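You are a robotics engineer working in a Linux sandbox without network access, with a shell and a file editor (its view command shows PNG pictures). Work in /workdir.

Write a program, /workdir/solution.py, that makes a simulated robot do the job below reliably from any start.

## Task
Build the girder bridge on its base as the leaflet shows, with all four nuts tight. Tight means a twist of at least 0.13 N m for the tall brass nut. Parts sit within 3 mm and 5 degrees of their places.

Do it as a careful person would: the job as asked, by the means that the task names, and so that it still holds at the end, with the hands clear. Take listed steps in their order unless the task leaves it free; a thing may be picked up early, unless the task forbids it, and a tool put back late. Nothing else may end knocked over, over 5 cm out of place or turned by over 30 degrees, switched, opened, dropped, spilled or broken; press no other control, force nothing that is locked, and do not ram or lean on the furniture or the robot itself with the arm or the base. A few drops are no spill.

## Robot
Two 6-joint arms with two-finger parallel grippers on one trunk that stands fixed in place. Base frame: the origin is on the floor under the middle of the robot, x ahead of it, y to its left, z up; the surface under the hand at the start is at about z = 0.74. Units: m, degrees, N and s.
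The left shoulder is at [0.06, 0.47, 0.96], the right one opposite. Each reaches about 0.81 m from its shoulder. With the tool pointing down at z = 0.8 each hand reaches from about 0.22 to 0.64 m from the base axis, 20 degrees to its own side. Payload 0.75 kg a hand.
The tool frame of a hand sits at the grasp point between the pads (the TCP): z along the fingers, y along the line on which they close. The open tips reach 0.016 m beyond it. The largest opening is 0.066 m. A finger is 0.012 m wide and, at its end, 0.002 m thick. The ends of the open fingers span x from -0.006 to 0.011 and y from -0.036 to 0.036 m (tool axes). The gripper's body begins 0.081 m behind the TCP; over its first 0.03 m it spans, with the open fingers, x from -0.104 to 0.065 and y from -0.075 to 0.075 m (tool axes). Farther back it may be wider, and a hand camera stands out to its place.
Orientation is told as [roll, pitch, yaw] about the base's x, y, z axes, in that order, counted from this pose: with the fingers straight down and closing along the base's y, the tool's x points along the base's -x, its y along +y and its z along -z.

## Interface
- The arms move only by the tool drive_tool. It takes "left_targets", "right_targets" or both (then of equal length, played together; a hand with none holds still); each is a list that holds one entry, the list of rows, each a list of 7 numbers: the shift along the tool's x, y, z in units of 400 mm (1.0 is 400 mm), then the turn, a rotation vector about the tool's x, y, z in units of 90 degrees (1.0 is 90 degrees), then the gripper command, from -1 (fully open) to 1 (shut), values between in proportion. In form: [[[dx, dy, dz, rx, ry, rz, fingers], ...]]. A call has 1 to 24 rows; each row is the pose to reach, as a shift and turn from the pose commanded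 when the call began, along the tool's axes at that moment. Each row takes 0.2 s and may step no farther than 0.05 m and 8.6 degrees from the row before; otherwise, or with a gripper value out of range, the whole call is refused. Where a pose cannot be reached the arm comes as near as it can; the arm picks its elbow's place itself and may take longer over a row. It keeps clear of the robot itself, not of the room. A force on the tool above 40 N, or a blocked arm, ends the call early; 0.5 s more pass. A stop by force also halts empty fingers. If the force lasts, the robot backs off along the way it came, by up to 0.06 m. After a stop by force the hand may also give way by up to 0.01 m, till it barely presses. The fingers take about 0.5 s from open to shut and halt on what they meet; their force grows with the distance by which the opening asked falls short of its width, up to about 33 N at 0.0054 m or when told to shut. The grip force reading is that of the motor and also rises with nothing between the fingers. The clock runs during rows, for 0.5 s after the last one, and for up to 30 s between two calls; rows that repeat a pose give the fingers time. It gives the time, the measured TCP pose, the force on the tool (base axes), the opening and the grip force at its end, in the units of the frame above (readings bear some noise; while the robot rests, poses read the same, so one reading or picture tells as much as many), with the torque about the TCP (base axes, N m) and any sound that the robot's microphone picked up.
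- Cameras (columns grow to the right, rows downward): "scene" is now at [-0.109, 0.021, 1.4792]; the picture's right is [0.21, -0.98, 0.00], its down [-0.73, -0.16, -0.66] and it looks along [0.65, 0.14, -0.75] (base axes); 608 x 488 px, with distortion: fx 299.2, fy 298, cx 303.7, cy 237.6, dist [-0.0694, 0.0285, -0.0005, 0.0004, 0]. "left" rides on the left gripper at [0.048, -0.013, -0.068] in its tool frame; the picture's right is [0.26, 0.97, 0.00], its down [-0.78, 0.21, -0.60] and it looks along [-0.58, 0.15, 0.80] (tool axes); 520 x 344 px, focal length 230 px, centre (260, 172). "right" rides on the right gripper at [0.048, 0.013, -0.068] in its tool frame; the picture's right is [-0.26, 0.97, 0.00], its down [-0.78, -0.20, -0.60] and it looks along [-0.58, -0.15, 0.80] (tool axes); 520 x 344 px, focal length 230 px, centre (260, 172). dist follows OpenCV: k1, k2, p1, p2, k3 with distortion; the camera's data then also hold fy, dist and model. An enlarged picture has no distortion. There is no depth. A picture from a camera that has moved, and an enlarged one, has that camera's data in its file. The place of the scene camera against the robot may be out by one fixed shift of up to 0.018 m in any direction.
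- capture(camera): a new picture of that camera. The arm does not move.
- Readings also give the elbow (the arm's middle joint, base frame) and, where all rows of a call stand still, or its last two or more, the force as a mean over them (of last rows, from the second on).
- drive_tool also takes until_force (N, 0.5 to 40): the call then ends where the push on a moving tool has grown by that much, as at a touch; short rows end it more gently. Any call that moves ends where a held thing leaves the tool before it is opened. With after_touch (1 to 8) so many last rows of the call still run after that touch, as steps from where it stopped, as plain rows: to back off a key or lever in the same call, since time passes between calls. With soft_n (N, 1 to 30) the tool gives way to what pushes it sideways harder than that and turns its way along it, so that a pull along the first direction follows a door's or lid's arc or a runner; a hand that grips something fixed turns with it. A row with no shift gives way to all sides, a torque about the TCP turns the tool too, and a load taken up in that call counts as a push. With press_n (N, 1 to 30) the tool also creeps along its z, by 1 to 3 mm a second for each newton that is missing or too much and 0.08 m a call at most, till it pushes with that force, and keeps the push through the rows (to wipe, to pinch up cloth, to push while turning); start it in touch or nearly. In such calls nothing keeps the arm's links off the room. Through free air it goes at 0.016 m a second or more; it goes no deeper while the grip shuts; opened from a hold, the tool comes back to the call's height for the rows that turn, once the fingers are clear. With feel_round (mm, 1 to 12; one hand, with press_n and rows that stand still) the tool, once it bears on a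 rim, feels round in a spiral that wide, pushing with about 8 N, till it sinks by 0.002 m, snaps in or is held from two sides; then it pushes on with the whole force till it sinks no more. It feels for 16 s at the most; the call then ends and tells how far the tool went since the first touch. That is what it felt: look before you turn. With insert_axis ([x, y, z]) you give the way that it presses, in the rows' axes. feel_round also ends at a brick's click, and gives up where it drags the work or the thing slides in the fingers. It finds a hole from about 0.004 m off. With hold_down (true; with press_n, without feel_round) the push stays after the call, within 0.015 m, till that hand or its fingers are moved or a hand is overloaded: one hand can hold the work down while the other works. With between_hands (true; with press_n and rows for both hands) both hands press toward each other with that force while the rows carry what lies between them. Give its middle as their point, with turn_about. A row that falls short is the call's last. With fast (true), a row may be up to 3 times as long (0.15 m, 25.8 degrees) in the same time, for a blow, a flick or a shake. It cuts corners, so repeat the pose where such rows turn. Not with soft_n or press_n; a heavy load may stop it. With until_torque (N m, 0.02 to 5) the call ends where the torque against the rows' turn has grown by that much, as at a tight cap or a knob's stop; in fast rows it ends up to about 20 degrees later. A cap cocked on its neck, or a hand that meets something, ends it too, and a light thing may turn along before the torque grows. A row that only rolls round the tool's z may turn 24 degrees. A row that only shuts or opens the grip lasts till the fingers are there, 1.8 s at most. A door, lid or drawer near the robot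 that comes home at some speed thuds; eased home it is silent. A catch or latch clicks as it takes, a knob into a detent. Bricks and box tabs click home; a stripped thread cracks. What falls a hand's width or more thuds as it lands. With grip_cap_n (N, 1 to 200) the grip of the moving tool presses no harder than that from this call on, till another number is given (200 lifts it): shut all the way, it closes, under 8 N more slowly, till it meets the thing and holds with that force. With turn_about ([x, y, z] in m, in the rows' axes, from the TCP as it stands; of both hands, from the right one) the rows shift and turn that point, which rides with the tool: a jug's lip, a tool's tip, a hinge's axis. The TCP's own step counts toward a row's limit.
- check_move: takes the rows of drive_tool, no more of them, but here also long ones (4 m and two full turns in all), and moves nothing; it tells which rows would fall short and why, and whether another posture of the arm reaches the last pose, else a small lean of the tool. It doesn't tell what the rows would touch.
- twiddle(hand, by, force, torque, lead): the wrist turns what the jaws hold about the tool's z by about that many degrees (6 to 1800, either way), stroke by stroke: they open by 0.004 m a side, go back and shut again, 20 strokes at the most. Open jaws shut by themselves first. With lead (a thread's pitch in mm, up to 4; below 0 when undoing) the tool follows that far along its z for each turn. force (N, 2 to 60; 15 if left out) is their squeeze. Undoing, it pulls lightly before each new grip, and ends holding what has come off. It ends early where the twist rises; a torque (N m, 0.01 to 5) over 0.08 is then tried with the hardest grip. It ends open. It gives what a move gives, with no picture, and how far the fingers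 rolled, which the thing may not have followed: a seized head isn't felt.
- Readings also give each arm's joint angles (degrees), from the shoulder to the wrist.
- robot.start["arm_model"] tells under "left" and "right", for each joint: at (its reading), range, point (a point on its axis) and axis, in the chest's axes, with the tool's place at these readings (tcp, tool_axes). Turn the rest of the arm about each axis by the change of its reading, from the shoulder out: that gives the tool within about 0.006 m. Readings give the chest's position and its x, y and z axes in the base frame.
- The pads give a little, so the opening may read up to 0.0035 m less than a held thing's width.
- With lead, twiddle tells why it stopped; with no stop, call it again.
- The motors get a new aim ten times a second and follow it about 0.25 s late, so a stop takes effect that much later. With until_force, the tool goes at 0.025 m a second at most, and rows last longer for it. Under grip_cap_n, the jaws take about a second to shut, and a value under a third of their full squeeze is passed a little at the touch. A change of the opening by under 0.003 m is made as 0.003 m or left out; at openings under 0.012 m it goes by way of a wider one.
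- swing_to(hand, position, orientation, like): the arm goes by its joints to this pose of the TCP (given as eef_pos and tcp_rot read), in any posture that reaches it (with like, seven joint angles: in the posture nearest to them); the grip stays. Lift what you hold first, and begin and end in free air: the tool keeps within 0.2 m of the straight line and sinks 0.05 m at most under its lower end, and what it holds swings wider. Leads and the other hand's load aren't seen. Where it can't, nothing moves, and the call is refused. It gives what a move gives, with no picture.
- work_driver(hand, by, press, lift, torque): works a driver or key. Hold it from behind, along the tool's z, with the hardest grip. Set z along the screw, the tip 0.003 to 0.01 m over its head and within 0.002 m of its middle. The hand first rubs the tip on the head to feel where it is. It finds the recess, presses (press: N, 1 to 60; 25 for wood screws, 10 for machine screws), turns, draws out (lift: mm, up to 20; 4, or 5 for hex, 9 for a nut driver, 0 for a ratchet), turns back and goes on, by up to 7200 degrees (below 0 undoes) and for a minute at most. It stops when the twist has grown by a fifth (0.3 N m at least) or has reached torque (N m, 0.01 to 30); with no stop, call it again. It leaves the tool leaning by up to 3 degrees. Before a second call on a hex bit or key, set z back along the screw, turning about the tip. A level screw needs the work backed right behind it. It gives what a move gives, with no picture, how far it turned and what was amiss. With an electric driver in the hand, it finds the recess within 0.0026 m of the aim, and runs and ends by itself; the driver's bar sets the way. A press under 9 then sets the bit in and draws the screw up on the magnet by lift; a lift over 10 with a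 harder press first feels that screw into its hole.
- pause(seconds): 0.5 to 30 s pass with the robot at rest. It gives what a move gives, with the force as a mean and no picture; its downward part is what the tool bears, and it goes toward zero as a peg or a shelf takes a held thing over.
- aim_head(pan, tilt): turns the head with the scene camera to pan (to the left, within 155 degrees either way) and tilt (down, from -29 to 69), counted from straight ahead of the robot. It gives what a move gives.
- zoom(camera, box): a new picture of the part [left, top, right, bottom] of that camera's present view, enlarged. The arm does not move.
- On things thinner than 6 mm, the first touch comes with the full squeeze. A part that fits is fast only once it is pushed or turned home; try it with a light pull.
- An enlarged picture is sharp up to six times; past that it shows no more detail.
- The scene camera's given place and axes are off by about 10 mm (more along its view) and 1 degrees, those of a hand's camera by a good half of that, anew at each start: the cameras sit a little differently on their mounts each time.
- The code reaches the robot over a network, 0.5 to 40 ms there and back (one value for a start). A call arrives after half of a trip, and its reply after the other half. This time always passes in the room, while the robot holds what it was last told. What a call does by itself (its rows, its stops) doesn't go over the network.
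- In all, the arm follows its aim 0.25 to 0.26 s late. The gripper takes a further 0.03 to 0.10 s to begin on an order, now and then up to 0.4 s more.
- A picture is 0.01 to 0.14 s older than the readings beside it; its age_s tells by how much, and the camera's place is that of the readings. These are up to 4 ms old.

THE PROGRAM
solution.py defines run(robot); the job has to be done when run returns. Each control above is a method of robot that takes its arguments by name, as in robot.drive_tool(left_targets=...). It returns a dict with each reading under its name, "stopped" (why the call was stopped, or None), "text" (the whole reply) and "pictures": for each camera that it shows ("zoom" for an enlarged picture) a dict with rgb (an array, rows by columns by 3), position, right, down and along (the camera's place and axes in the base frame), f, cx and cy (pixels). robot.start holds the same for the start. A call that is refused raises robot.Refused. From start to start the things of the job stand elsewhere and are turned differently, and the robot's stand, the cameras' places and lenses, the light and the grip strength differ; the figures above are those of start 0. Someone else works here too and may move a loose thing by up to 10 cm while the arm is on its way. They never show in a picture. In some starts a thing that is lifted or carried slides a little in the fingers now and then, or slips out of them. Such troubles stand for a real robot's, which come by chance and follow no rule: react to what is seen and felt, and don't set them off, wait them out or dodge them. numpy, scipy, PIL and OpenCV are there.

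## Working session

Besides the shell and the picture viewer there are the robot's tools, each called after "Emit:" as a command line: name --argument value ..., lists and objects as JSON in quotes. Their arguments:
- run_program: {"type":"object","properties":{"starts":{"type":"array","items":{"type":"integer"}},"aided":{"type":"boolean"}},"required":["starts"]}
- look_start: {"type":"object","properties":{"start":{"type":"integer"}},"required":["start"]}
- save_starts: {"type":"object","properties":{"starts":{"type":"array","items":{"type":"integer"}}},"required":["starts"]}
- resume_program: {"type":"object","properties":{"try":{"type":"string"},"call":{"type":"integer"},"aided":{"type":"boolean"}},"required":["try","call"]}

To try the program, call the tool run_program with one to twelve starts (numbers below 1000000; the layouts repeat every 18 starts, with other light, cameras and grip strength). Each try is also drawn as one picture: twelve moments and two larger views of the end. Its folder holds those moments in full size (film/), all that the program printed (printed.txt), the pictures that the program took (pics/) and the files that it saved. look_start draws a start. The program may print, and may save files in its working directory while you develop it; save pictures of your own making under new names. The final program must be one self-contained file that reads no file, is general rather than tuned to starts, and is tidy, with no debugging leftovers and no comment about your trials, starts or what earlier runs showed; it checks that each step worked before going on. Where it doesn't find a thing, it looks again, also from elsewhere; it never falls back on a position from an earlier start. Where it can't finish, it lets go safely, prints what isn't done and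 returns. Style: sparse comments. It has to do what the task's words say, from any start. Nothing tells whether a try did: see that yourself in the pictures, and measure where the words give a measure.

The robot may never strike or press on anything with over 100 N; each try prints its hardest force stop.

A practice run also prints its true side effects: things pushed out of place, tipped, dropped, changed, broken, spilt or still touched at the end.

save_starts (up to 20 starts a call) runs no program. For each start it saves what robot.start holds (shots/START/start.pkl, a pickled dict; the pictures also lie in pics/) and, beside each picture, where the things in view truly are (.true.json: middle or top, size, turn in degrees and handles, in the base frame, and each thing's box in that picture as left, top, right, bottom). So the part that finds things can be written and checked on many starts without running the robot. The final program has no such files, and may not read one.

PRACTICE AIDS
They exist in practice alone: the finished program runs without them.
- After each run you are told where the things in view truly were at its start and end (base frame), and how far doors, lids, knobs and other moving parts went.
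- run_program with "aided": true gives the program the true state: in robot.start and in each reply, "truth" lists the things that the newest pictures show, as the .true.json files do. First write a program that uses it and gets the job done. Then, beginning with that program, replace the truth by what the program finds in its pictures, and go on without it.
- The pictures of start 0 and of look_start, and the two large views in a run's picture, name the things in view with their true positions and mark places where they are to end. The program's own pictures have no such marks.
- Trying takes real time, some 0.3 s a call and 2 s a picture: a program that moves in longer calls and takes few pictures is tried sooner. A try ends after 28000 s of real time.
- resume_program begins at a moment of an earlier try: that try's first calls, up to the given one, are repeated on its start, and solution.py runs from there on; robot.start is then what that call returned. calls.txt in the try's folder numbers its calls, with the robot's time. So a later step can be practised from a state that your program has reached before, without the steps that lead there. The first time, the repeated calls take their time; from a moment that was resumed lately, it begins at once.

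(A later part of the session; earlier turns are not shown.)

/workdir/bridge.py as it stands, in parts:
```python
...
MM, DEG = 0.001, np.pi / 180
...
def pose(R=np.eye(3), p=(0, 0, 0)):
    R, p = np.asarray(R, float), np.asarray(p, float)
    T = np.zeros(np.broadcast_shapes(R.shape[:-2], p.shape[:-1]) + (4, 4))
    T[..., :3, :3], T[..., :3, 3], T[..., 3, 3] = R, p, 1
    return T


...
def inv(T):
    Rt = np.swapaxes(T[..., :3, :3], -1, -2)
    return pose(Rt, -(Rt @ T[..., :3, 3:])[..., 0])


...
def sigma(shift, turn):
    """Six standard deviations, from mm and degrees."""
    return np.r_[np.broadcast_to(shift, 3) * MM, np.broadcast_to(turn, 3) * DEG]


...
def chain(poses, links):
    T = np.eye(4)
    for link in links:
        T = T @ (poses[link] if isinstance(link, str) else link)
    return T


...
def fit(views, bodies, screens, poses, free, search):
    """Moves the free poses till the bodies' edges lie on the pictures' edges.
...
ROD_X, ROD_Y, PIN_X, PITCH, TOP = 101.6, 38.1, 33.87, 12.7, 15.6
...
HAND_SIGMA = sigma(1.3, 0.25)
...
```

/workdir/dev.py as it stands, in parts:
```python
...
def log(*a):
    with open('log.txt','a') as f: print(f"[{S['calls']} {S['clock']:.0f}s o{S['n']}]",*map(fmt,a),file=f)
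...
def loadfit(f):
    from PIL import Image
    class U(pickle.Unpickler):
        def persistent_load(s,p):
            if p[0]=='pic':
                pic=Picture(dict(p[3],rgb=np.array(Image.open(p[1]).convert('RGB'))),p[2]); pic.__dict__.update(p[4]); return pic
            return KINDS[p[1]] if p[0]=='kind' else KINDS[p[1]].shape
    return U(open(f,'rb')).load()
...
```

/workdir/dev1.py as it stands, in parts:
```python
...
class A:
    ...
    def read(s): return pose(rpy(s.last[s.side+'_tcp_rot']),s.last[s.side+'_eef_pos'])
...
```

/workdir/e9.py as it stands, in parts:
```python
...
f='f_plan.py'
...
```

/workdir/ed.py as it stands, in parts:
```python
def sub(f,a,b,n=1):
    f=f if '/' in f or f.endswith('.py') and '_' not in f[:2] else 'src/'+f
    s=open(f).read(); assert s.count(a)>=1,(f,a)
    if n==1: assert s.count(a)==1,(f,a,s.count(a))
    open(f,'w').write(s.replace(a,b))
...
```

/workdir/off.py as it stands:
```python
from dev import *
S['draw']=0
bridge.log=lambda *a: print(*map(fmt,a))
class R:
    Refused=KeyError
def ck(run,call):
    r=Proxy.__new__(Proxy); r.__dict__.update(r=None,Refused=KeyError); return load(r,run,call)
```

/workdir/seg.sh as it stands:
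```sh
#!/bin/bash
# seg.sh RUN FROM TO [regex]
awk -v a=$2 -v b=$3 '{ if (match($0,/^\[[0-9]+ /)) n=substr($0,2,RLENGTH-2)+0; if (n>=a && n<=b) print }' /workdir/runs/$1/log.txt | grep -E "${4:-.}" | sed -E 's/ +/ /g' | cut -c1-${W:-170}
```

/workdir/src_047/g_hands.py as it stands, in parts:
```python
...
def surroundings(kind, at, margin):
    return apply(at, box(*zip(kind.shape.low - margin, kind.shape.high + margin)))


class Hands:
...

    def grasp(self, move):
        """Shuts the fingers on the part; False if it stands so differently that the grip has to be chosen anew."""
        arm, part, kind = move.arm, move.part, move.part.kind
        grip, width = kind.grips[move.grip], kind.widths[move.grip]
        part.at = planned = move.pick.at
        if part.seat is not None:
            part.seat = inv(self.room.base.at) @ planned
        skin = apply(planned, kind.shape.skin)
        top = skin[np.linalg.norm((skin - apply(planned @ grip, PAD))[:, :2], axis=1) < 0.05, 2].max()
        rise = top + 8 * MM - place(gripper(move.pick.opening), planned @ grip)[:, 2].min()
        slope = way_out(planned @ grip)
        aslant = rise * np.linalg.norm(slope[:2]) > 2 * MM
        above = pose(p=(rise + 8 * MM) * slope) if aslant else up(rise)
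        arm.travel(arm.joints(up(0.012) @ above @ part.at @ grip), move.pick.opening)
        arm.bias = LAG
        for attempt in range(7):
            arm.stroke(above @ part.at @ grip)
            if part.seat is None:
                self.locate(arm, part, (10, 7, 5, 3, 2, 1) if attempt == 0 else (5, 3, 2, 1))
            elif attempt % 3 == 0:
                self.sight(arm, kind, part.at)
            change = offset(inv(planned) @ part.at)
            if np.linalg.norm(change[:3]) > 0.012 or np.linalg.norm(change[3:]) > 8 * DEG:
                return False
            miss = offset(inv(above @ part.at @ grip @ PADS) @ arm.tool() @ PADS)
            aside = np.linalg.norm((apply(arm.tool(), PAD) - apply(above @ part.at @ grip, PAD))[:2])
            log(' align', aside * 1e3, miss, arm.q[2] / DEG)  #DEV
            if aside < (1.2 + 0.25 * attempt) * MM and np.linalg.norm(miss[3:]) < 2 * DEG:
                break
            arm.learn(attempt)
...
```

```bash
cd /workdir; cat src/c_parts.py
```

```text
# ---------------------------------------------------------------- the kit and the gripper (mm; origin at the bottom middle, x along the length)

ROD_X, ROD_Y, PIN_X, PITCH, TOP = 101.6, 38.1, 33.87, 12.7, 15.6
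BOTH = (-1, 1)
RODS = [(a * ROD_X, b * ROD_Y) for a in BOTH for b in BOTH]
PAD = np.array([2.5, 0, 16]) * MM
# sections of a finger: z, its span in x, and its span in y beyond half the opening
FINGER = np.array([(16, -3.5, 8.5, 0, 2), (-52, -26, 31, 7.3, 26), (-81, -18, 23, 6.5, 28)])


def hand_shape(opening):
    half = opening / 2 / MM
    fingers = [np.vstack([box((x0, x1), (s * (half + y0), s * (half + y1)), (z,)) for z, x0, x1, y0, y1 in FINGER]) for s in BOTH]
    body = [box(54, 156, (-104, -81)), box((-115, 30), 70, (-160, -100)), lathe([(90, -240), (90, -150)], n=8)]
    return Shape([(V, 'grey') for V in fingers + body], step=200)


FOREARM_SHAPE = Shape([(box((-30, 330), 80, (-35, 35)), 'grey')], step=400)


def finger_skin():
    points = []
    for z in (16, 13, 9, 4, -2, -9, -17, -26, -35, -44, -52, -62, -72):
        x0, x1, y0, y1 = (np.interp(-z, -FINGER[:, 0], column) for column in FINGER.T[1:])
        points += [(x, y, z, 0.02 * (16 - z)) for x in np.linspace(x0, x1, int((x1 - x0) / 7) + 2) for y in (y0, y1)]
        points += [(x, y, z, 0.02 * (16 - z)) for x in (x0, x1) for y in np.linspace(y0, y1, int((y1 - y0) / 8) + 2)[1:-1]]
    return np.array(points) * MM


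SKIN = finger_skin()
# balls (x, y, z, radius) that fill the rail, the camera, the motor, the depth camera and the wrist
BODY = np.array([(x, y, -92, 12) for x in (-15, 0, 15) for y in range(-66, 67, 12)] + [(54, y, -76, 14) for y in (-13, 0, 13)]
                + [(x, y, -122, 24) for x in (-30, 0) for y in (-15, 15)] + [(x, 0, z, 28) for x in (-65, -90) for z in (-122, -138)]
                + [(0, 0, z, 40) for z in (-160, -185, -210)]) * MM
HAND_CORNERS = np.array([(0, s * 58, -92, 26) for s in BOTH] + [(54, 0, -76, 20), (-90, 0, -128, 32), (0, 0, -195, 40)]) * MM
HAND_BALLS = np.vstack([SKIN, SKIN * [1, -1, 1, 1], BODY])
TIPS = HAND_BALLS[:, 2] > -0.02
SLIDES = np.outer(np.repeat([1, -1, 0], [len(SKIN), len(SKIN), len(BODY)]), [0, 1, 0, 0])


def gripper(opening):
    """The gripper as balls (x, y, z, radius) in the tool frame, for each opening."""
    return HAND_BALLS + np.asarray(opening)[..., None, None] / 2 * SLIDES


def slab(length, width, low, high, x=0.0, y=0.0):
    return x, y, (low + high) / 2, length / 2, width / 2, (high - low) / 2, 0


def post(diameter, low, high, x=0.0, y=0.0):
    return x, y, (low + high) / 2, 0, 0, (high - low) / 2, diameter / 2


def pin(foot, top, at=(0, 0), cone=3.5):
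    return lathe([(6, foot), (6, top - cone), (3, top)], at, 12), 'grey'


def walls(length, width, low, high, colour):
    return [(box(length, (s * width / 2, s * (width / 2 - 1.5)), (low, high)), colour) for s in BOTH]


def hexagon(colour):
    return Shape([(lathe([(13, 0), (13, 10)], n=6), colour)], [(0, 0, 0, 0, 10, 6.5)], 0.8)


def grips(width, heights, along=(0,), across=(0,), yaws=(0,), past=0, leans=np.arange(-45, 46, 7.5), fetch=0.0, side=0):
    """Rows of: opening, the fingertips' place, the yaw of the closing line from the part's y, the lean about it, how unfit to seat the part,
    and by how much the part is taken to be rolled over. Leaning fingers reach `past` the middle of a round thing, lest they squeeze it out.
    """
    return [(width, *((x, y, z + 6 * abs(np.sin(lean * DEG))) - past * np.sin(lean * DEG) * spin(2, yaw * DEG)[:, 0]), yaw, lean, fetch, side)
            for z, x, y, yaw, lean in product(heights, along, across, yaws, leans)]


def fetching(width, heights, leans=(-55, -45, -30, -15, 0, 15, 30, 45, 55), fetch=1.0, **where):
    """Grips that bring a part near, or set it upright, but are not fit to seat it."""
    return grips(width, heights, leans=leans, fetch=fetch, **where)


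def salvaging(side, width, heights, leans=(-58, -48, -35, -18, 0, 18, 35, 48, 58), **where):
    """Grips that only take up a part which lies awkwardly."""
    return grips(width, heights, leans=leans, fetch=3.0, side=side, yaws=(0, 180) if side % 180 else (0,), **where)


class Kind:
    """A sort of part: its looks, the room it takes, its symmetry, its grips, its seats (x, y, z, yaw) on the base's top, and how it can fall."""

    def __init__(self, name, shape, blocks, symmetry=2, holds=(), seats=(), holes=(), tips=101, falls=()):
        self.name, self.shape, self.seated_shape, self.colour = name, shape, shape, shape.solids[0][1]
        self.blocks = np.float32(blocks) * np.float32(MM)
        self.turns = flat(0, 0, 0, np.arange(symmetry) * 2 * np.pi / symmetry)
        self.round = symmetry > 6
        self.seats = [flat(x * MM, y * MM, (TOP + z) * MM, yaw * DEG) for x, y, z, yaw in seats]
        self.holes, self.tips = np.array(holes) * MM, (TOP + tips) * MM
        self.ends = [np.eye(4)] + [pose(spin(0, np.pi), 2 * shape.middle * (0, 0, 1))] * (symmetry > 2)
        self.rests = [np.eye(4)]
        for R in (spin(axis, angle * DEG) for axis, angle in falls):
            self.rests.append(pose(R, -np.r_[(R @ shape.middle)[:2], (shape.at @ R[2]).min()]))
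        edge = pose(p=shape.low * (1, 0, 0))
        self.tipped = [edge @ pose(spin(1, -70 * DEG)) @ inv(edge)] if symmetry == 2 and shape.high[2] < 0.03 else []  # from here it falls upright
        width, x, y, z, yaw, self.leans, fetch, side = np.array(holds, float).reshape(-1, 8).T
        R = spin(2, yaw * DEG) @ spin(1, self.leans * DEG) @ DOWN
        self.grips = pose(spin(0, -side * DEG)) @ pose(R, np.c_[x, y, z] * MM - R @ PAD)
        self.widths, self.firm, self.usual, self.styles = width * MM, fetch == 0, fetch < 3, self.leans + 100 * yaw + 1e5 * fetch + 1e6 * side
        tilt = np.arccos(np.clip(-self.grips[:, 2, 2], -1, 1))
        self.effort = np.square(tilt / (28 * DEG)) + np.square(x / 18) + 4 * fetch + 0.03 * np.where(self.usual, self.firm * (z - z[self.usual].min(initial=99)), z)
        body = place(BODY, self.grips)
        self.effort[(self.distance(body[..., :3]) - body[..., 3]).min(1) < 4 * MM] = np.inf

    def distance(self, P):
        d = np.maximum(np.abs(P[..., None, :] - self.blocks[:, :3]) - self.blocks[:, 3:6], 0)
        return np.hypot(np.maximum(np.hypot(d[..., 0], d[..., 1]) - self.blocks[:, 6], 0), d[..., 2]).min(-1)


BASE = Kind(
    'base',
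    Shape([(box(270, 116, (TOP - 12, TOP)), 'wood'), (box(124, 112, (TOP, TOP + 0.2)), 'teal')]
          + [pin(TOP, TOP + 102, at, 4.5) for at in RODS], step=2.5),
    [slab(270, 116, 0, TOP)] + [post(6, TOP, TOP + 102, *at) for at in RODS])
PIER = Kind(
    'pier', Shape([(lathe([(21, 0), (22, 0.5), (22, 35.5), (21, 36)], n=36), 'cream')], [(0, 0, 0, 0, 36, 6.7)], 1.5),
    [post(22, 0, 36)], 36, grips(22, (19, 25), past=2) + fetching(22, (25,), (-62, -55, 55, 62), past=2) + fetching(22, (12,), (-90, 90), past=4)
    + salvaging(90, 36, (-4,), (0,), across=(-18,)),
    [(x, y, 0, 0) for x, y in RODS], [(0, 0, 0)], falls=[(1, 90), (0, 90)])
GIRDER = Kind(
    'girder',
    Shape([(box(101.6, 31.75, (10.5, 12)), 'green'), *walls(101.6, 31.75, 0, 11.8, 'green'), pin(12, 21)],
          [(0, PITCH * (i + 0.5), s * PITCH / 2, 10.5, 12, 4) for i in range(-4, 4) for s in BOTH]
          + [(0, s * ROD_Y, 0, 10.5, 12, 6.5) for s in BOTH]),
    [slab(101.6, 31.75, 0, 12), post(6, 12, 22)], 2,
    grips(31.75, (3,), range(-36, 37, 12)) + fetching(6, (13.6,), yaws=range(0, 180, 30), past=1)
    + salvaging(90, 12, (7,), along=(-20, 20), across=(-6,)) + salvaging(151, 33.6, (-12,), across=(-2.9,))
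    + salvaging(180, 31.75, (-11, -6), along=(-24, 0, 24)),
    [(s * ROD_X, 0, 25.5, 90) for s in BOTH], [(s * ROD_Y, 0, 10.5) for s in BOTH], falls=[(0, 90), (0, 151), (1, 170)])
DECK = Kind(
    'deck',
    Shape([(box(241.3, 50.8, (0, 1.5)), 'blue'), *walls(241.3, 50.8, 0.2, 12, 'blue')],
          [(0, PITCH * i, PITCH * j, 0, 1.5, 4) for i in range(-9, 10) for j in (-1.5, -0.5, 0.5, 1.5) if abs(i) != 8 or abs(j) > 1]
          + [(0, s * ROD_X, 0, 0, 1.5, 6.5) for s in BOTH], 3),
    [slab(241.3, 50.8, 0, 1.5)] + [slab(241.3, 1.5, 0, 12, y=s * 24.65) for s in BOTH], 2,
    grips(50.8, (2.5,), range(-30, 31, 15)) + salvaging(0, 50.8, (2.5,), along=(-55, 55)) + salvaging(180, 50.8, (-9,), (0,))
    + salvaging(180, 50.8, (-9,), (35, 55), along=(75,)),
    [(0, 0, 37.5, 0)], [(s * ROD_X, 0, 0) for s in BOTH], 46.5, falls=[(0, 180)])
TRUSS = Kind(
    'truss',
    Shape([(lathe([(14, 0), (14, 52)], (s * ROD_X, 0)), 'red') for s in BOTH]
          + [(box(191, 12, (42, 52)), 'red'), (box(191, 16, (0, 1.5)), 'red'), (box(191, 2, (0.2, 12)), 'red')]
          + [pin(52, 61, (s * PIN_X, 0)) for s in BOTH], [(i, s * ROD_X, 0, 0, 52, 6.8) for i, s in enumerate(BOTH)], 2.5),
    [slab(217.2, 14, 0, 52)] + [post(6, 52, 62, s * PIN_X) for s in BOTH], 2,
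    grips(12, (43,), range(-30, 31, 15)) + fetching(6, (53,), (-66, -60, 60, 66), along=(-PIN_X, PIN_X), yaws=(90,), past=2.7)
    + salvaging(0, 12, (43,), along=(-55, 55)) + salvaging(180, 16, (-7,))
    + salvaging(90, 52, (-3, 2), along=(-80, -55, -35, -15, 0, 15, 35, 55, 80), across=(-26,)),
    [(0, s * ROD_Y, 37.5, 0) for s in BOTH], [(s * ROD_X, 0, 0) for s in BOTH], falls=[(0, 90)])
TIE = Kind(
    'tie',
    Shape([(box(95.25, 19.05, (0, 1.5)), 'yellow'), *walls(44, 19.05, 0.2, 12, 'yellow')],
          [(0, PITCH * i, 0, 0, 1.5, 4) for i in range(-2, 3)] + [(0, s * ROD_Y, 0, 0, 1.5, 6.5) for s in BOTH], 1.5),
    [slab(95.25, 19.05, 0, 1.5), slab(44, 19.05, 0, 12)], 2,
    grips(19.05, (3,), (-12, 0, 12)) + fetching(44, (3.5,), across=(-8.8, 8.8), yaws=(90,))
    + salvaging(90, 12, (1,), across=(-6,)) + salvaging(180, 19.05, (-9,), along=(-12, 0, 12)),
    [(x, 0, 89.5, 90) for x in (-ROD_X, -PIN_X, PIN_X, ROD_X)], [(s * ROD_Y, 0, 0) for s in BOTH], falls=[(0, 90), (0, 180)])
NUT = Kind(
    'nut', hexagon('brass'), [post(15, 0, 10)], 6,
    fetching(13, (2.5,), past=1) + fetching(15, (2.5,), (-55, -45, 45, 55), 2, yaws=(90,))
    + fetching(14.5, (2.5,), (-55, -45, -37, 37, 45, 55), 1.5, yaws=(-15, 15))
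    + fetching(15, (-1,), (-90, 90), yaws=(90,), past=3) + salvaging(90, 10, (-3,), (0,), across=(-5,))
    + grips(13, (2.5, 5.5), (-PAD[0] / MM,), leans=(0,)) + grips(13, (4.5,), leans=(0,)),
    [(x, y, 91, 0) for x, y in RODS], [(0, 0, 0)], falls=[(0, 90)])
NUT.seated_shape = hexagon('gold')  # its sides mirror the yellow tie
# two shallow grips that clear the tie: with the nut on the wrist's axis, and in the middle of the pads, where they bear more torque
TURNING, TIGHTENING, THREAD = len(NUT.grips) - 2, len(NUT.grips) - 1, 1.25 * MM
NUT.effort[TURNING:] = np.inf
KIT = (PIER, GIRDER, DECK, TRUSS, TIE, NUT)
```

```bash
cd /workdir; cat > t53.py <<'E'
from off import *
import re,glob,time
def test(run,n):
    views,bodies,screens,poses,free,search=loadfit(f'runs/{run}/o/{n}.pkl')
    (part,(shape,links)),=bodies.items()
    at=chain(poses,links); N=int(min(1.3*shape.radius,0.1)/(PITCH*MM))+1
    t=time.process_time()
    fits=[fit(views,{0:(shape,['part'])},screens,{'part':at@pose(p=(k*PITCH*MM,0,0)),'hand':np.eye(4)},{'part':sigma((5,2,2),0.5),'hand':HAND_SIGMA},(6,4,3,2)) for k in range(-N,N+1)]
    sl=np.array([(inv(at)@f.poses['part'])[0,3]*1e3 for f in fits]); m=np.array([f.merit for f in fits]); sh=np.array([f.share[0] for f in fits])
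    far=np.abs(sl)>6; j=np.where(far,m,-1e9).argmax()
    print(run,n,part.kind.name,'own',m[N],round(sh[N],2),round(sl[N],1),'other',m[j],round(sh[j],2),round(sl[j],1),'t',round(time.process_time()-t,2))
for run in sys.argv[1:]:
    L=open(f'runs/{run}/log.txt').read().split('\n'); kind=None
    for a,b in zip(L,L[1:]):
        if 'MOVE' in a: kind=a.split('MOVE ')[1].split()[0]
        if ' width ' in a and 'inspect' in b and kind in('deck','truss','girder','tie'):
            test(run,int(re.search(r' o(\d+)\]',a).group(1))+1)
E
python t53.py 047_start81 047_start74 047_start88
```

```text
047_start81 67 girder own 507.0 0.98 -0.4 other 266.0 0.68 12.5 t 0.21
047_start81 79 girder own 368.0 1.0 0.4 other 218.5 0.76 13.1 t 0.17
047_start81 84 girder own 396.5 0.88 0.6 other 154.0 0.55 9.3 t 0.22
047_start81 97 deck own 172.0 0.4 -3.4 other 774.5 0.92 -63.3 t 0.4
047_start81 536 deck own 925.5 0.96 -0.9 other 467.5 0.59 -9.7 t 0.38
047_start81 547 truss own 533.0 0.88 -0.0 other 357.0 0.74 -11.1 t 0.37
047_start81 552 tie own 338.0 0.93 0.1 other 221.5 0.74 -12.5 t 0.17
047_start81 559 truss own 527.5 0.91 0.1 other 351.5 0.75 12.5 t 0.35
047_start81 571 truss own 338.0 0.88 0.1 other 242.5 0.77 -10.4 t 0.29
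047_start81 583 tie own 272.5 0.99 0.3 other 143.5 0.67 -12.1 t 0.18
047_start81 595 tie own 310.5 0.95 -0.1 other 154.5 0.63 11.0 t 0.16
047_start81 612 tie own 355.0 0.94 -0.2 other 226.0 0.73 -12.5 t 0.17
047_start81 627 tie own 326.5 0.96 -0.8 other 195.0 0.72 11.6 t 0.18
047_start81 637 tie own 193.0 0.88 0.7 other 88.0 0.63 13.6 t 0.16
047_start81 642 tie own 238.5 0.93 -0.7 other 155.5 0.73 -13.7 t 0.17
047_start74 66 girder own 446.0 0.97 -0.1 other 246.0 0.73 -13.3 t 0.19
047_start74 81 girder own 526.0 1.0 0.0 other 298.5 0.74 12.6 t 0.21
047_start74 109 girder own 526.5 0.98 0.1 other 166.5 0.55 8.3 t 0.22
047_start74 130 girder own 411.0 0.96 -0.8 other 125.0 0.55 7.0 t 0.22
047_start74 145 deck own 981.5 0.97 0.2 other 543.5 0.74 76.5 t 0.4
047_start74 150 deck own 811.5 0.98 0.1 other 677.0 0.86 -25.3 t 0.33
047_start74 178 truss own 553.5 0.88 -0.2 other 377.5 0.75 11.4 t 0.38
047_start74 195 truss own 503.0 0.87 -0.3 other 321.5 0.72 10.6 t 0.36
047_start74 207 truss own 452.5 0.87 -0.4 other 302.5 0.75 -11.9 t 0.31
047_start74 236 tie own 314.0 0.97 -0.5 other 182.0 0.68 -11.5 t 0.17
047_start74 249 tie own 272.0 0.9 -0.3 other 147.0 0.69 -12.6 t 0.16
047_start74 259 tie own 239.5 0.95 1.1 other 98.0 0.57 -14.2 t 0.16
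047_start74 272 tie own 200.5 0.96 -1.0 other 75.5 0.56 -17.7 t 0.15
047_start74 278 tie own 185.5 0.96 -0.1 other 100.0 0.7 -12.8 t 0.14
047_start88 97 girder own 456.0 0.91 0.3 other 183.5 0.53 8.4 t 0.22
047_start88 110 girder own 423.0 0.85 0.2 other 150.0 0.47 21.4 t 0.2
047_start88 146 girder own 321.0 0.83 -1.9 other 205.0 0.64 10.7 t 0.22
047_start88 223 deck own 860.0 0.97 -0.5 other 789.0 0.89 -13.1 t 0.38
047_start88 234 truss own 646.5 0.87 0.2 other 451.5 0.75 -10.8 t 0.37
047_start88 255 truss own 611.5 0.9 -0.2 other 415.5 0.76 -9.7 t 0.34
047_start88 276 truss own 604.5 0.91 -0.2 other 399.5 0.77 -8.8 t 0.37
047_start88 289 truss own 410.5 0.95 0.1 other 300.5 0.79 -13.5 t 0.32
047_start88 302 tie own 268.0 0.9 0.4 other 152.5 0.65 -12.0 t 0.16
047_start88 315 tie own 269.0 0.94 0.5 other 145.5 0.72 -11.9 t 0.17
047_start88 327 tie own 290.0 0.97 0.1 other 125.5 0.63 12.7 t 0.18
047_start88 338 tie own 370.5 0.91 0.4 other 231.0 0.66 -11.9 t 0.2
047_start88 345 tie own 315.5 0.9 1.4 other 160.5 0.65 14.0 t 0.25
047_start88 368 tie own 255.5 0.88 -0.0 other 129.0 0.62 -12.6 t 0.17
```

```bash
cd /workdir; python - <<'E'
from ed import *
sub('src/g_hands.py','''    def grasp(self, move):
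''','''    def find_ends(self, arm, part):
        """Makes sure of a long part's place along its own length, in which its edges and rows of holes look alike everywhere."""
        kind, count = part.kind, int(min(1.3 * part.kind.shape.radius, 0.1) / MM / PITCH) + 1
        views, screens = self.views(arm, kind, part.at, surroundings(kind, part.at, 0.03)), arm.screens() + self.room.screens([part])
        fits = [fit(views, {part: (kind.shape, [part.at, 'slide'])}, screens, {'slide': pose(p=(k * PITCH * MM, 0, 0)), 'hand': np.eye(4)},
                    {'slide': sigma((5, 2, 2), 0.5), 'hand': HAND_SIGMA}, (6, 4, 3, 2)) for k in range(-count, count + 1)]
        poses, _, seen, merit = max(fits, key=lambda f: f.merit)
        log(' ends', fits[count].merit, fits[count].share[part], merit, seen[part], poses['slide'][0, 3] * 1e3)  #DEV
        if abs(poses['slide'][0, 3]) > 6 * MM and seen[part] > 0.7 and merit > 1.06 * fits[count].merit + 10:
            part.at = part.at @ pose(p=poses['slide'][:3, 3] * (1, 0, 0))

    def grasp(self, move):
''')
sub('src/g_hands.py','''if attempt == 0 else (5, 3, 2, 1))
''','''if attempt == 0 else (5, 3, 2, 1))
                if attempt == 0 and kind.shape.radius > 0.04:
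                    self.find_ends(arm, part)
''')
E
./build.sh; ./seg.sh 047_start76 800 875 | grep -v unmoved | tail -32;  echo; ./seg.sh 047_start85 1010 1060 | grep -v unmoved | tail -22
```

```text
[805 1056s o251] twist 6.57 283.68 False 0.13 0.00 [0 2 1 4 4 0 0 1 1]
[811 1059s o252] base 4 0.80 [-0.1 -0.1 0. -0. 0. 0. ] hand [ 0.1 0.5 1.1 -0.2 0. -0.2]
[811 1059s o255] check 0.97 [ 0.2 0.3 5.5 0.1 -0. -44.8]
[811 1059s o255] CHECKPOINT cpu 71.59
[818 1074s o256] base 4 0.79 [ 0. 0. 0. -0. 0. 0.] hand [ 0.3 0.2 1.4 -0.1 0.2 -0. ]
[818 1074s o256] align 0.79 [-0.1 0.8 1.1 -0. 0.3 0.1] 57.05
[819 1077s o256] down False [ 1.1 0.2 -0.2 0. 0.4 0.1] [ 0.9 -0.3 0.2]
[820 1078s o256] width 11.90 13.00 33.00
[837 1097s o256] twist 5.48 299.92 False 0.11 0.00 [-1 -3 4 1 0 1 0 -3 -4]
[843 1101s o257] base 4 0.80 [-0. 0.1 0. -0. 0. 0. ] hand [-0.1 0.6 1.5 -0.2 -0. -0.2]
[843 1101s o260] check 0.96 [ 0.1 0.3 4.7 -0.2 0.1 -45.3]
[843 1101s o260] CHECKPOINT cpu 73.28
[843 1101s o260] MOVE nut r lean -37 pad [0. 0. 6.1] c 11.3=0.2+0.1 drop 0 [640.9 -99.6]->[340. 180. 740.] 
[847 1115s o263] locate nut 0.95 [ 0.3 -0.6 0.3 0. -0. -4.9]
[847 1115s o263] align 5.38 [ 7.9 4.1 4.6 -3.5 0.9 -3.9] 57.80
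[849 1118s o264] locate nut 0.97 [ 0.1 -0.1 0.3 0.1 -0. 0.3]
[849 1118s o264] align 1.28 [ 1.3 -0.3 -0.4 0.3 0.3 0.5] 59.82
[850 1120s o264] down False [ 0.2 0.2 -0.9 0.2 0. 0.4] [-0.7 -0.4 0.6]
[851 1121s o264] width 12.20 14.50 33.00
[854 1123s o265] inspect 0 0.83 74.00 [-1.2 0. 0.8 -0.8 1.1 -1.6] hand [-0.1 0.4 0.4 -0. 0. -0. ] 12.20
[857 1132s o265] !! drive_tool None ['right hand out of reach, approached as far as the arm can: row 4 (row 4: joint 2 at its end (1 is at the shoulder); short by 0.006 m
[857 1132s o265] TROUBLE the right arm was stopped: out of reach dropper.py", line 17, in drive
[857 1132s o265] CHECKPOINT cpu 75.34
[868 1139s o265] seated deck 0.40 3.50
[868 1139s o265] survey [436.6 -19.5] -78.02 missing [0, 0, 0, 0, 0, 0]
[868 1139s o265] put away [ 385. -200. 740.] 1.00 2.29
[872 1151s o266] inspect 0 0.95 68.50 [ 0.1 0.1 -0.2 -0.6 0. 0. ] hand [0. 0. 0. 0. 0. 0.] 12.20
[873 1152s o266] set down 0.27 [-0. -1.9 0.3 0.2 0.1 0.6]

[1021 1266s o311] twist 5.18 299.91 False 0.07 0.00 [-6 1 2 0 -1 -2 4 -2 -4]
[1027 1270s o312] base 4 0.78 [ 0. 0. 0. -0. -0. -0.] hand [ 0.5 0.2 0.7 0.2 -0.1 -0.2]
[1027 1270s o315] check 0.99 [ -0.2 -0.1 4.3 -0.4 0. -110.3]
[1027 1270s o315] CHECKPOINT cpu 94.06
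[1027 1270s o315] MOVE nut r lean 45 pad [-0.7 0. 6.7] c 22.1=1.4+6.1 drop 0 [622.2 -52.5]->[280. 220. 740.] 
[1032 1289s o318] locate nut 0.98 [ 0. -0.5 0.5 0.1 0.1 -1. ]
[1032 1289s o318] align 4.45 [-8.2 -1.4 2.2 0.8 -0.8 -0.8] 62.74
[1034 1292s o319] locate nut 0.92 [ 0.2 -0. 0.3 0.1 0.1 0.1]
[1034 1292s o319] align 0.93 [-2.1 -0.4 0.9 0.2 -0.2 0.4] 62.20
[1035 1293s o319] down False [-0.5 -0.1 -1.7 0. -0.2 0.5] [-1.1 -1. 0.9]
[1036 1294s o319] width 12.00 13.00 30.70
[1039 1296s o336] inspect 16 0.91 60.00 [ 0.1 0.4 0.3 -5.1 3.6 -3.4] hand [-0.3 -0.5 0.4 0. -0. -0. ] 12.00
[1045 1315s o337] inspect 0 0.95 58.00 [ 0. -0.1 -0.2 2.3 -2.2 2. ] hand [0. 0. 0. 0. 0. 0.] 12.00
[1046 1317s o337] !! drive_tool None ["right hand out of reach, approached as far as the arm can: row 11 (row 11: the arm would meet the robot's body; short by 0.005 m an
[1046 1317s o337] TROUBLE the right arm was stopped: out of reach dropper.py", line 17, in drive
[1046 1317s o337] CHECKPOINT cpu 98.73
```

```bash
cd /workdir; ./seg.sh 047_start80 120 260 | grep -v "unmoved\|base 4\|over \|CHECK" | tail -50;  echo; ./seg.sh 047_start82 222 270 | grep -v "unmoved\|base 4\|over \|CHECK" | tail -22
```

```text
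[134 184s o17] !! drive_tool stopped in row 6 (left hand): the held thing left the tool; the commanded pose is now the measured one ['stopped in row 6 (left hand): the he
[134 184s o17] TROUBLE the pier has slipped out of the fingers ridge.py", line 1061, in drive
[147 191s o17] on pins pier 0.00 -9.50 [-0. -0.3 -4.3 0.9 0. -0. ]
[147 191s o17] on pins pier 0.48 0.00 [-1.2 0.4 82.5 -1.2 -2. -0. ]
[147 191s o17] on pins pier 0.32 -13.00 [ 0.7 -0.1 1.2 0.2 1.4 0. ]
[147 191s o17] found pier 1.78 [603.2 260.1 751. ] 0.00
[147 191s o17] survey [513.4 -20.5] -90.39 missing [0, 0, 0, 0, 0, 0]
[157 206s o31] anyhow pier 1.00 445.00 [446 440 440 440 437 429 425 421] [617. 248.5 751.1] [-0.32, -0.95, 0.0]
[166 210s o31] survey [513.4 -20.5] -90.39 missing [0, 0, 0, 0, 0, 0]
[166 210s o31] MOVE pier l lean -22 pad [ 0.8 0. 27.3] c 2.5=0.0+1.6 drop 10 [672.7 295.2]->[552.2 80.9 755.6] SEAT
[169 219s o32] locate pier 1.00 [ 1.7 0.7 1.4 0.1 0. -0. ]
[169 219s o32] align 3.59 [ 4.8 -0.7 2.4 -0. 0.4 -0. ] 47.88
[171 222s o33] locate pier 0.99 [-0. -0.1 0.3 0.1 0. -0. ]
[171 222s o33] align 2.98 [ 3.6 -1.7 2.5 0.2 0.5 0.3] 47.02
[173 225s o34] locate pier 1.00 [-0.2 -0. -0. 0.2 0. 0. ]
[173 225s o34] align 2.11 [-2.7 -0.7 -1.3 0. -0.5 0. ] 46.37
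[175 228s o35] locate pier 1.00 [ 0.2 -0.1 -0.1 0.1 0. -0. ]
[175 228s o35] align 1.70 [ 2.3 -0.5 1.4 -0. 0.5 0.1] 46.51
[177 230s o35] down False [-0.5 -0.6 0.5 -0. -0.1 0.1] [ 0.5 -0.7 -0.3]
[178 232s o35] width 19.80 22.00 32.90
[181 234s o36] inspect 0 0.98 149.50 [-0.3 0. -0.1 -0.2 -0.2 0.1] hand [ 1.9 -0.8 1. 0.1 0.1 -0. ] 19.80
[186 237s o38] inspect 0 0.98 124.50 [ 0.1 0. -0.1 -0.5 1. 0.6] hand [-0.1 -0. 0.1 0. 0. 0. ] 19.80
[191 243s o40] inspect 0 1.00 128.00 [-0. 0. -0. 0.1 -0. 0.1] hand [-0.2 0. -0.2 -0. 0.1 -0. ] 19.80
[192 246s o40] sink -1.06 -0.68 [0.9, -1.7, 3.2]
[195 246s o42] inspect 0 0.99 118.50 [-0. 0. 0. 0.1 0.1 0.1] hand [ 0. 0. 0. 0. -0. 0.] 19.80
[195 246s o42] in 0.57 -12.17 88.83 0.36
[199 252s o42] sink 0.57 -0.44 [-3.0, 1.8, 3.1]
[202 252s o44] inspect 0 0.99 98.00 [ 0. -0.1 -0. 0. -0. 0. ] hand [ 0.1 -0.1 0. -0. 0. -0. ] 19.80
[202 252s o44] in 0.56 -90.95 10.05 0.17
[207 256s o46] check 1.00 [-0.3 -0.1 0.4 0.2 0.1 -0. ]
[207 256s o46] MOVE pier l lean -45 pad [ 1.4 0. 23.2] c 5.1=0.7+0.2 drop 0 [630.1 236.2]->[483.2 -60.3 755.6] 
[211 269s o47] locate pier 1.00 [ 0.1 -0.1 0.2 0. 0. -0.1]
[211 269s o47] align 5.45 [-7.8 1.9 1.3 0.2 -0.8 -0.4] 84.23
[213 272s o48] locate pier 1.00 [-0. 0.2 0.2 0. 0. 0. ]
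[213 272s o48] align 1.73 [-0.3 1.3 1.5 -0.2 -0.4 0.2] 82.69
[215 275s o49] locate pier 1.00 [ 0. -0.1 0. 0. 0. 0. ]
[215 275s o49] align 0.34 [-0.4 -0.4 0.2 -0.1 -0.2 -0.2] 82.91
[218 278s o49] down True [ 22.6 -0.8 -19.7 0.2 0.7 0.2] [ 5.5 2.9 29.2]
[218 278s o49] TROUBLE the fingers do not get down round the pier ridge.py", line 2222, in carry
[227 283s o49] survey [513.3 -20.5] -90.34 missing [0, 0, 0, 0, 0, 0]
[227 283s o49] MOVE pier l lean -45 pad [ 1.4 0. 29.2] c 8.5=3.8+1.8 drop 0 [630.3 236.2]->[ 474.6 -121.9 755.6] SEAT
[230 294s o50] locate pier 1.00 [-0.2 0. -0.1 -0. -0. -0. ]
[230 294s o50] align 4.20 [-6.6 0.7 1.2 -0.1 -1. -0.1] 85.20
[232 297s o51] locate pier 1.00 [0.2 0.1 0.3 0. 0. 0.1]
[232 297s o51] align 0.97 [-1.2 0.1 -0.1 0.1 0.1 -0. ] 85.12
[242 307s o51] down True [ 1.7 -1.5 -0.9 0.3 0.8 0.6] [1.5 0.9 1.4]
[243 308s o51] width 19.50 22.00 33.20
[246 310s o52] inspect 0 0.98 149.00 [ 0.6 0. -0.1 0. 0.4 -0. ] hand [-0.9 0.8 1.1 0. -0. -0. ] 19.50
[252 320s o54] inspect 0 1.00 112.50 [-0.1 0. 0.1 0. -0.1 0.1] hand [0. 0. 0. 0. 0. 0.] 19.50
[259 331s o56] inspect 0 1.00 109.50 [ 0. 0. 0. 0.1 0. -0.1] hand [0. 0. 0. 0. 0. 0.] 19.50

[226 287s o45] align 3.40 [ 0.3 -3.3 0.8 0.3 0. -0.2] 65.73
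[228 290s o46] locate pier 1.00 [-0. 0.2 0.3 0. 0. 0. ]
[228 290s o46] align 3.76 [-2.9 -3.5 1.5 0.3 -0.5 -0.1] 65.87
[230 293s o47] locate pier 0.96 [-0.2 -0.2 -0.3 -0. 0. 0. ]
[230 293s o47] align 3.07 [-1.3 -3.1 1.8 0.2 -0. -0.1] 65.97
[232 296s o48] locate pier 1.00 [0.1 0.2 0. 0. 0. 0. ]
[232 296s o48] align 2.86 [-1.9 -2.8 1.3 0.1 -0.2 -0. ] 66.03
[234 299s o49] locate pier 0.96 [0.2 0.2 0. 0. 0.1 0. ]
[234 299s o49] align 1.90 [-0.7 -1.9 0.7 0.1 0.1 -0.6] 65.87
[235 300s o49] down False [ 4.3 -1.4 -3.8 -0.1 0.8 -0.2] [-1. 1.4 5.5]
[235 300s o49] TROUBLE the fingers do not get down round the pier ridge.py", line 2222, in carry
[248 306s o49] survey [550.8 81.8] -90.19 missing [0, 0, 0, 0, 0, 0]
[248 306s o49] MOVE pier l lean -15 pad [ 0.5 0. 20.6] c 5.7=0.7+0.0 drop 0 [385.8 121.9]->[520.7 61.9 755.6] 
[251 316s o50] locate pier 1.00 [-0.5 -0.3 -0.3 0. 0. 0. ]
[251 316s o50] align 1.22 [-0.9 1. -0.6 -0.3 -0. -0.1] 96.90
[253 319s o51] locate pier 1.00 [-0. -0.2 0.1 0. 0.1 0. ]
[253 319s o51] align 1.01 [ 0.3 0.5 -2.3 0.1 -0.4 -0.1] 97.58
[255 322s o51] down False [ 1.7 0.3 1.1 -0. -0. 0.3] [-0.5 1.3 -1.5]
[256 324s o51] width 20.80 22.00 33.00
[259 326s o52] inspect 0 0.99 125.00 [-0.9 -0.1 0.4 -0.1 -0.1 -0.1] hand [ 0.1 -0.1 0.1 -0. 0. -0. ] 20.80
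[263 332s o53] inspect 0 0.93 131.00 [ 0. -0. -0. -0.1 0.1 -0.1] hand [ 0.2 -0.3 0.2 0. -0. -0. ] 20.80
[268 337s o53] set down 0.49 [ 0.7 0.5 0.5 0. -0.2 -0.1]
```

```bash
cd /workdir; ./seg.sh 047_start81 1105 1160 | grep -v "unmoved\|CHECK" | tail -24;  echo; ./seg.sh 047_start81 1690 1760 | grep -v "unmoved\|over \|CHECK" | tail -22; echo;  ./seg.sh 047_start89 1695 1760 | grep -v "unmoved\|over \|CHECK" | tail -22
```

```text
[1116 1447s o713] base 4 0.77 [ 0.1 0. 0. -0. 0. -0. ] hand [-0.2 0.8 0.6 0. 0.1 0.1]
[1116 1447s o716] check 0.96 [ 0. -0.1 4.5 0.1 0.2 -86.2]
[1116 1447s o716] MOVE nut r lean -37 pad [0. 0. 6.1] c 11.6=0.0+0.2 drop 0 [653.2 -82.2]->[355. 140. 740.] 
[1120 1460s o719] locate nut 1.00 [-0.4 -0.1 0.6 0. -0. 0.9]
[1120 1460s o719] align 3.75 [3.9 3. 1.5 0.5 0.5 0.8] 50.19
[1122 1463s o720] locate nut 1.00 [ 0.2 -0.3 -0.3 0. -0. -0.2]
[1122 1463s o720] align 4.30 [ 5.1 3. 1.6 -0.2 0.8 -0.6] 50.00
[1124 1466s o721] locate nut 1.00 [-0.2 0.2 0.1 0. -0. 0. ]
[1124 1466s o721] align 1.63 [-0.3 -1.6 0.1 0.1 -0.2 0.1] 49.63
[1125 1468s o721] down False [ 2.8 -1.3 0.7 0. 0.2 0.1] [-0.5 -2.2 -2.2]
[1126 1469s o721] width 12.00 14.50 27.30
[1129 1471s o722] inspect 0 1.00 71.00 [-2.1 0.2 1.6 1.6 0.2 1.6] hand [0. 0. 0. 0. 0. 0.] 12.00
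[1134 1481s o723] inspect 0 1.00 69.50 [-0.1 -0. 0.1 0.4 -0.1 0. ] hand [0. 0. 0. 0. 0. 0.] 12.00
[1135 1483s o723] set down 21.09 [ 5.4 1.4 21.5 -0.4 -1.7 -0.5]
[1135 1483s o723] TROUBLE the nut does not get down to the table ridge.py", line 2225, in carry
[1145 1490s o723] seated deck 0.44 12.00
[1145 1490s o723] survey [424. -31.4] -91.40 missing [0, 0, 0, 0, 0, 0]
[1145 1490s o723] put away [ 415. -200. 740.] 1.00 1.89
[1149 1502s o724] inspect 0 0.89 109.50 [ 0.1 0. -0.3 0.2 -0.4 0. ] hand [-0.2 0.3 0.5 0. 0. -0. ] 12.00
[1153 1506s o724] set down 0.67 [ 0.7 3.6 0.8 0.1 -0.2 -0.1]
[1156 1509s o727] locate nut 1.00 [ 0.2 -0.2 0.9 0.1 0.1 -0.2]
[1156 1509s o727] MOVE nut r lean -30 pad [0.5 0. 5.5] c 10.1=0.5+0.1 drop 0 [ 412.5 -202.6]->[310. 100. 740.] 
[1159 1514s o730] locate nut 0.96 [ 0.4 -0.7 -0.1 0.1 0.1 -0.4]
[1159 1514s o730] align 4.46 [ 1. 4.4 0.9 -0.7 0.4 0.1] 90.10

[1695 2230s o857] width 12.00 13.00 27.50
[1700 2235s o857] twist 0.11 63.19 False 0.10 0.00 [ 0 2 4 7 12 15]
[1706 2238s o858] base 4 0.82 [ 0. -0.1 0. 0. 0. 0. ] hand [-0.8 -0.2 0.8 0.2 0.5 -0.1]
[1706 2238s o861] check 0.98 [ -0.3 0.2 0.1 -0.5 0.2 122.5]
[1711 2246s o862] base 4 0.81 [-0. -0. 0. -0. 0. -0.] hand [-0.1 0.1 1.4 0.6 0.6 0.1]
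[1711 2246s o862] align 1.46 [ 1.4 -0.4 -0.4 0.8 0.9 0.1] 74.75
[1712 2250s o862] align 0.32 [-0.2 -0.2 1.3 -0.2 -0.1 -0. ] 73.44
[1714 2252s o862] down False [-0.5 -0.1 -0. -0.2 -0. 0.2] [0.2 0.5 0. ]
[1715 2253s o862] width 12.30 13.00 27.80
[1718 2255s o862] twist 0.10 14.27 True 0.10 0.20 [ 0 18 26 26]
[1724 2259s o863] base 4 0.82 [ 0. 0. 0. 0. 0. -0.] hand [-0.3 -0.6 0.3 -0.1 0.7 -0.1]
[1724 2259s o866] check 0.41 [ 2.6 0.6 -0.5 -3.9 -0.8 -175.9]
[1724 2259s o866] TROUBLE the nut is not to be seen in its place ridge.py", line 2077, in twist
[1733 2264s o866] on pins nut 1.00 21.00 [ 0.3 0.2 0.6 -0.7 -0.9 -10.8]
[1733 2264s o866] survey [424.9 -32.9] -92.07 missing [0, 0, 0, 0, 0, 0]
[1738 2272s o867] base 4 0.81 [-0.1 0.2 0. -0. 0. -0. ] hand [-0.6 0.9 1.3 0.3 -0.1 -0. ]
[1738 2272s o870] check 0.98 [ 0. 0.4 0.2 0.4 -1. -8.8]
[1745 2286s o871] base 4 0.77 [-0. -0. 0. -0. 0. -0.] hand [ 0.6 0.4 0.4 -0. -0.1 -0.1]
[1745 2286s o871] align 1.53 [ 1.2 1. -0.8 -0.1 0.2 0.3] 87.16
[1746 2289s o871] align 0.71 [-0.5 0.5 0.6 0.2 0.1 -0.2] 87.66
[1747 2291s o871] down False [ 0.7 -0.4 -0.4 0.2 0.1 -0.1] [0.6 0.5 0.4]
[1748 2292s o871] width 12.00 13.00 28.40

[1709 2190s o488] align 0.58 [ 0.4 0.4 0.9 -0.4 -0. -0.3] 52.22
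[1710 2191s o488] down False [ 0.3 0.2 -0.2 -0.3 0.1 -0.3] [ 0.2 -0.3 0.1]
[1711 2192s o488] width 12.20 13.00 33.20
[1714 2194s o488] twist 0.89 13.82 True 0.11 0.00 [ 0 19 19 31]
[1720 2198s o489] base 4 0.80 [ 0. 0. 0. 0. 0. -0.] hand [ 0.6 -0.5 1.5 -0.1 -0.3 -0.3]
[1720 2198s o492] check 0.67 [ 0.4 2.6 -2.5 0.1 -0.9 -125.3]
[1720 2198s o492] TROUBLE the nut does not sit right ridge.py", line 2077, in twist
[1729 2204s o492] survey [417.3 -4.5] -91.11 missing [0, 0, 0, 0, 0, 0]
[1734 2212s o493] base 4 0.79 [ 0.2 0.6 0. -0. 0. -0.1] hand [-0.1 0.3 -0.3 0.3 0. -0.1]
[1734 2212s o496] check 0.97 [ -0.2 0.5 0.1 -0.6 1.6 -129.1]
[1739 2219s o497] base 4 0.81 [ 0. 0. 0. -0. 0. 0.] hand [-0.2 -0.5 1.2 0.2 0.1 -0.2]
[1739 2219s o497] align 2.12 [-0.5 -2.1 1.3 0.7 -0. 0.1] 53.22
[1740 2223s o497] align 0.46 [-0.4 0.2 -0.2 -0.2 0.2 -0.1] 52.53
[1741 2224s o497] down False [-0.6 1.2 0.8 -0.3 0.1 -0. ] [-1.2 -0.4 -0.8]
[1742 2226s o497] width 12.20 13.00 33.40
[1744 2227s o497] twist 0.08 8.66 True 0.11 0.00 [ 0 23 33]
[1750 2230s o498] base 4 0.79 [ 0.6 -0.4 0. -0. 0. -0.3] hand [ 0.6 -0.5 0.7 -0.1 -0.1 -0.2]
[1750 2230s o501] check 0.99 [ -0.2 0.1 0.3 -1.9 -0.1 -133.7]
[1756 2243s o502] base 4 0.82 [ 0. -0. 0. -0. 0. 0.] hand [ 0.1 -1. 0.1 0. 0.6 -0. ]
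[1756 2243s o502] align 1.19 [-0.3 -1.2 0.3 -0.1 0.4 -0.1] 48.57
[1757 2245s o502] down False [-0. -0.7 -0.7 -0.1 0.5 0.2] [0.7 0.3 0.6]
[1758 2246s o502] width 11.90 13.00 32.60
```

```bash
cd /workdir; sed -n '1128,1138p' runs/047_start81/calls.txt | cut -c1-260; ls runs/047_start81/pics | grep -E "^11(3[0-9])" ; python - <<'E'
import cv2, numpy as np, glob
ims=[cv2.imread(f'runs/047_start81/o/{n}.jpg') for n in (723,)]
cv2.imwrite('v/d81.png',np.vstack(ims))
E
grep -n "survey" runs/047_start81/log.txt | tail -6 | cut -c1-100
```

```text
1128 1471.2 s zoom
1129 1471.3 s zoom
1130 1476.9 s drive_tool
1131 1478.0 s drive_tool
1132 1480.8 s drive_tool
1133 1480.8 s zoom
1134 1480.9 s zoom
1135 1483.1 s drive_tool
1136 1488.6 s drive_tool
1137 1489.9 s drive_tool
1138 1490.0 s zoom
296:[534 704s o533] survey [541.3 -73. ] -88.78 missing [0, 0, 0, 0, 0, 0]
454:[768 997s o595] survey [426.5 -34. ] -89.43 missing [0, 0, 0, 0, 0, 0]
458:[787 1016s o609] survey [426.6 -34. ] -89.42 missing [0, 0, 0, 0, 0, 0]
634:[1145 1490s o723] survey [424.  -31.4] -91.40 missing [0, 0, 0, 0, 0, 0]
839:[1733 2264s o866] survey [424.9 -32.9] -92.07 missing [0, 0, 0, 0, 0, 0]
998:[2230 2899s o963] survey [425.2 -32.9] -92.31 missing [0, 0, 0, 0, 0, 0]
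```

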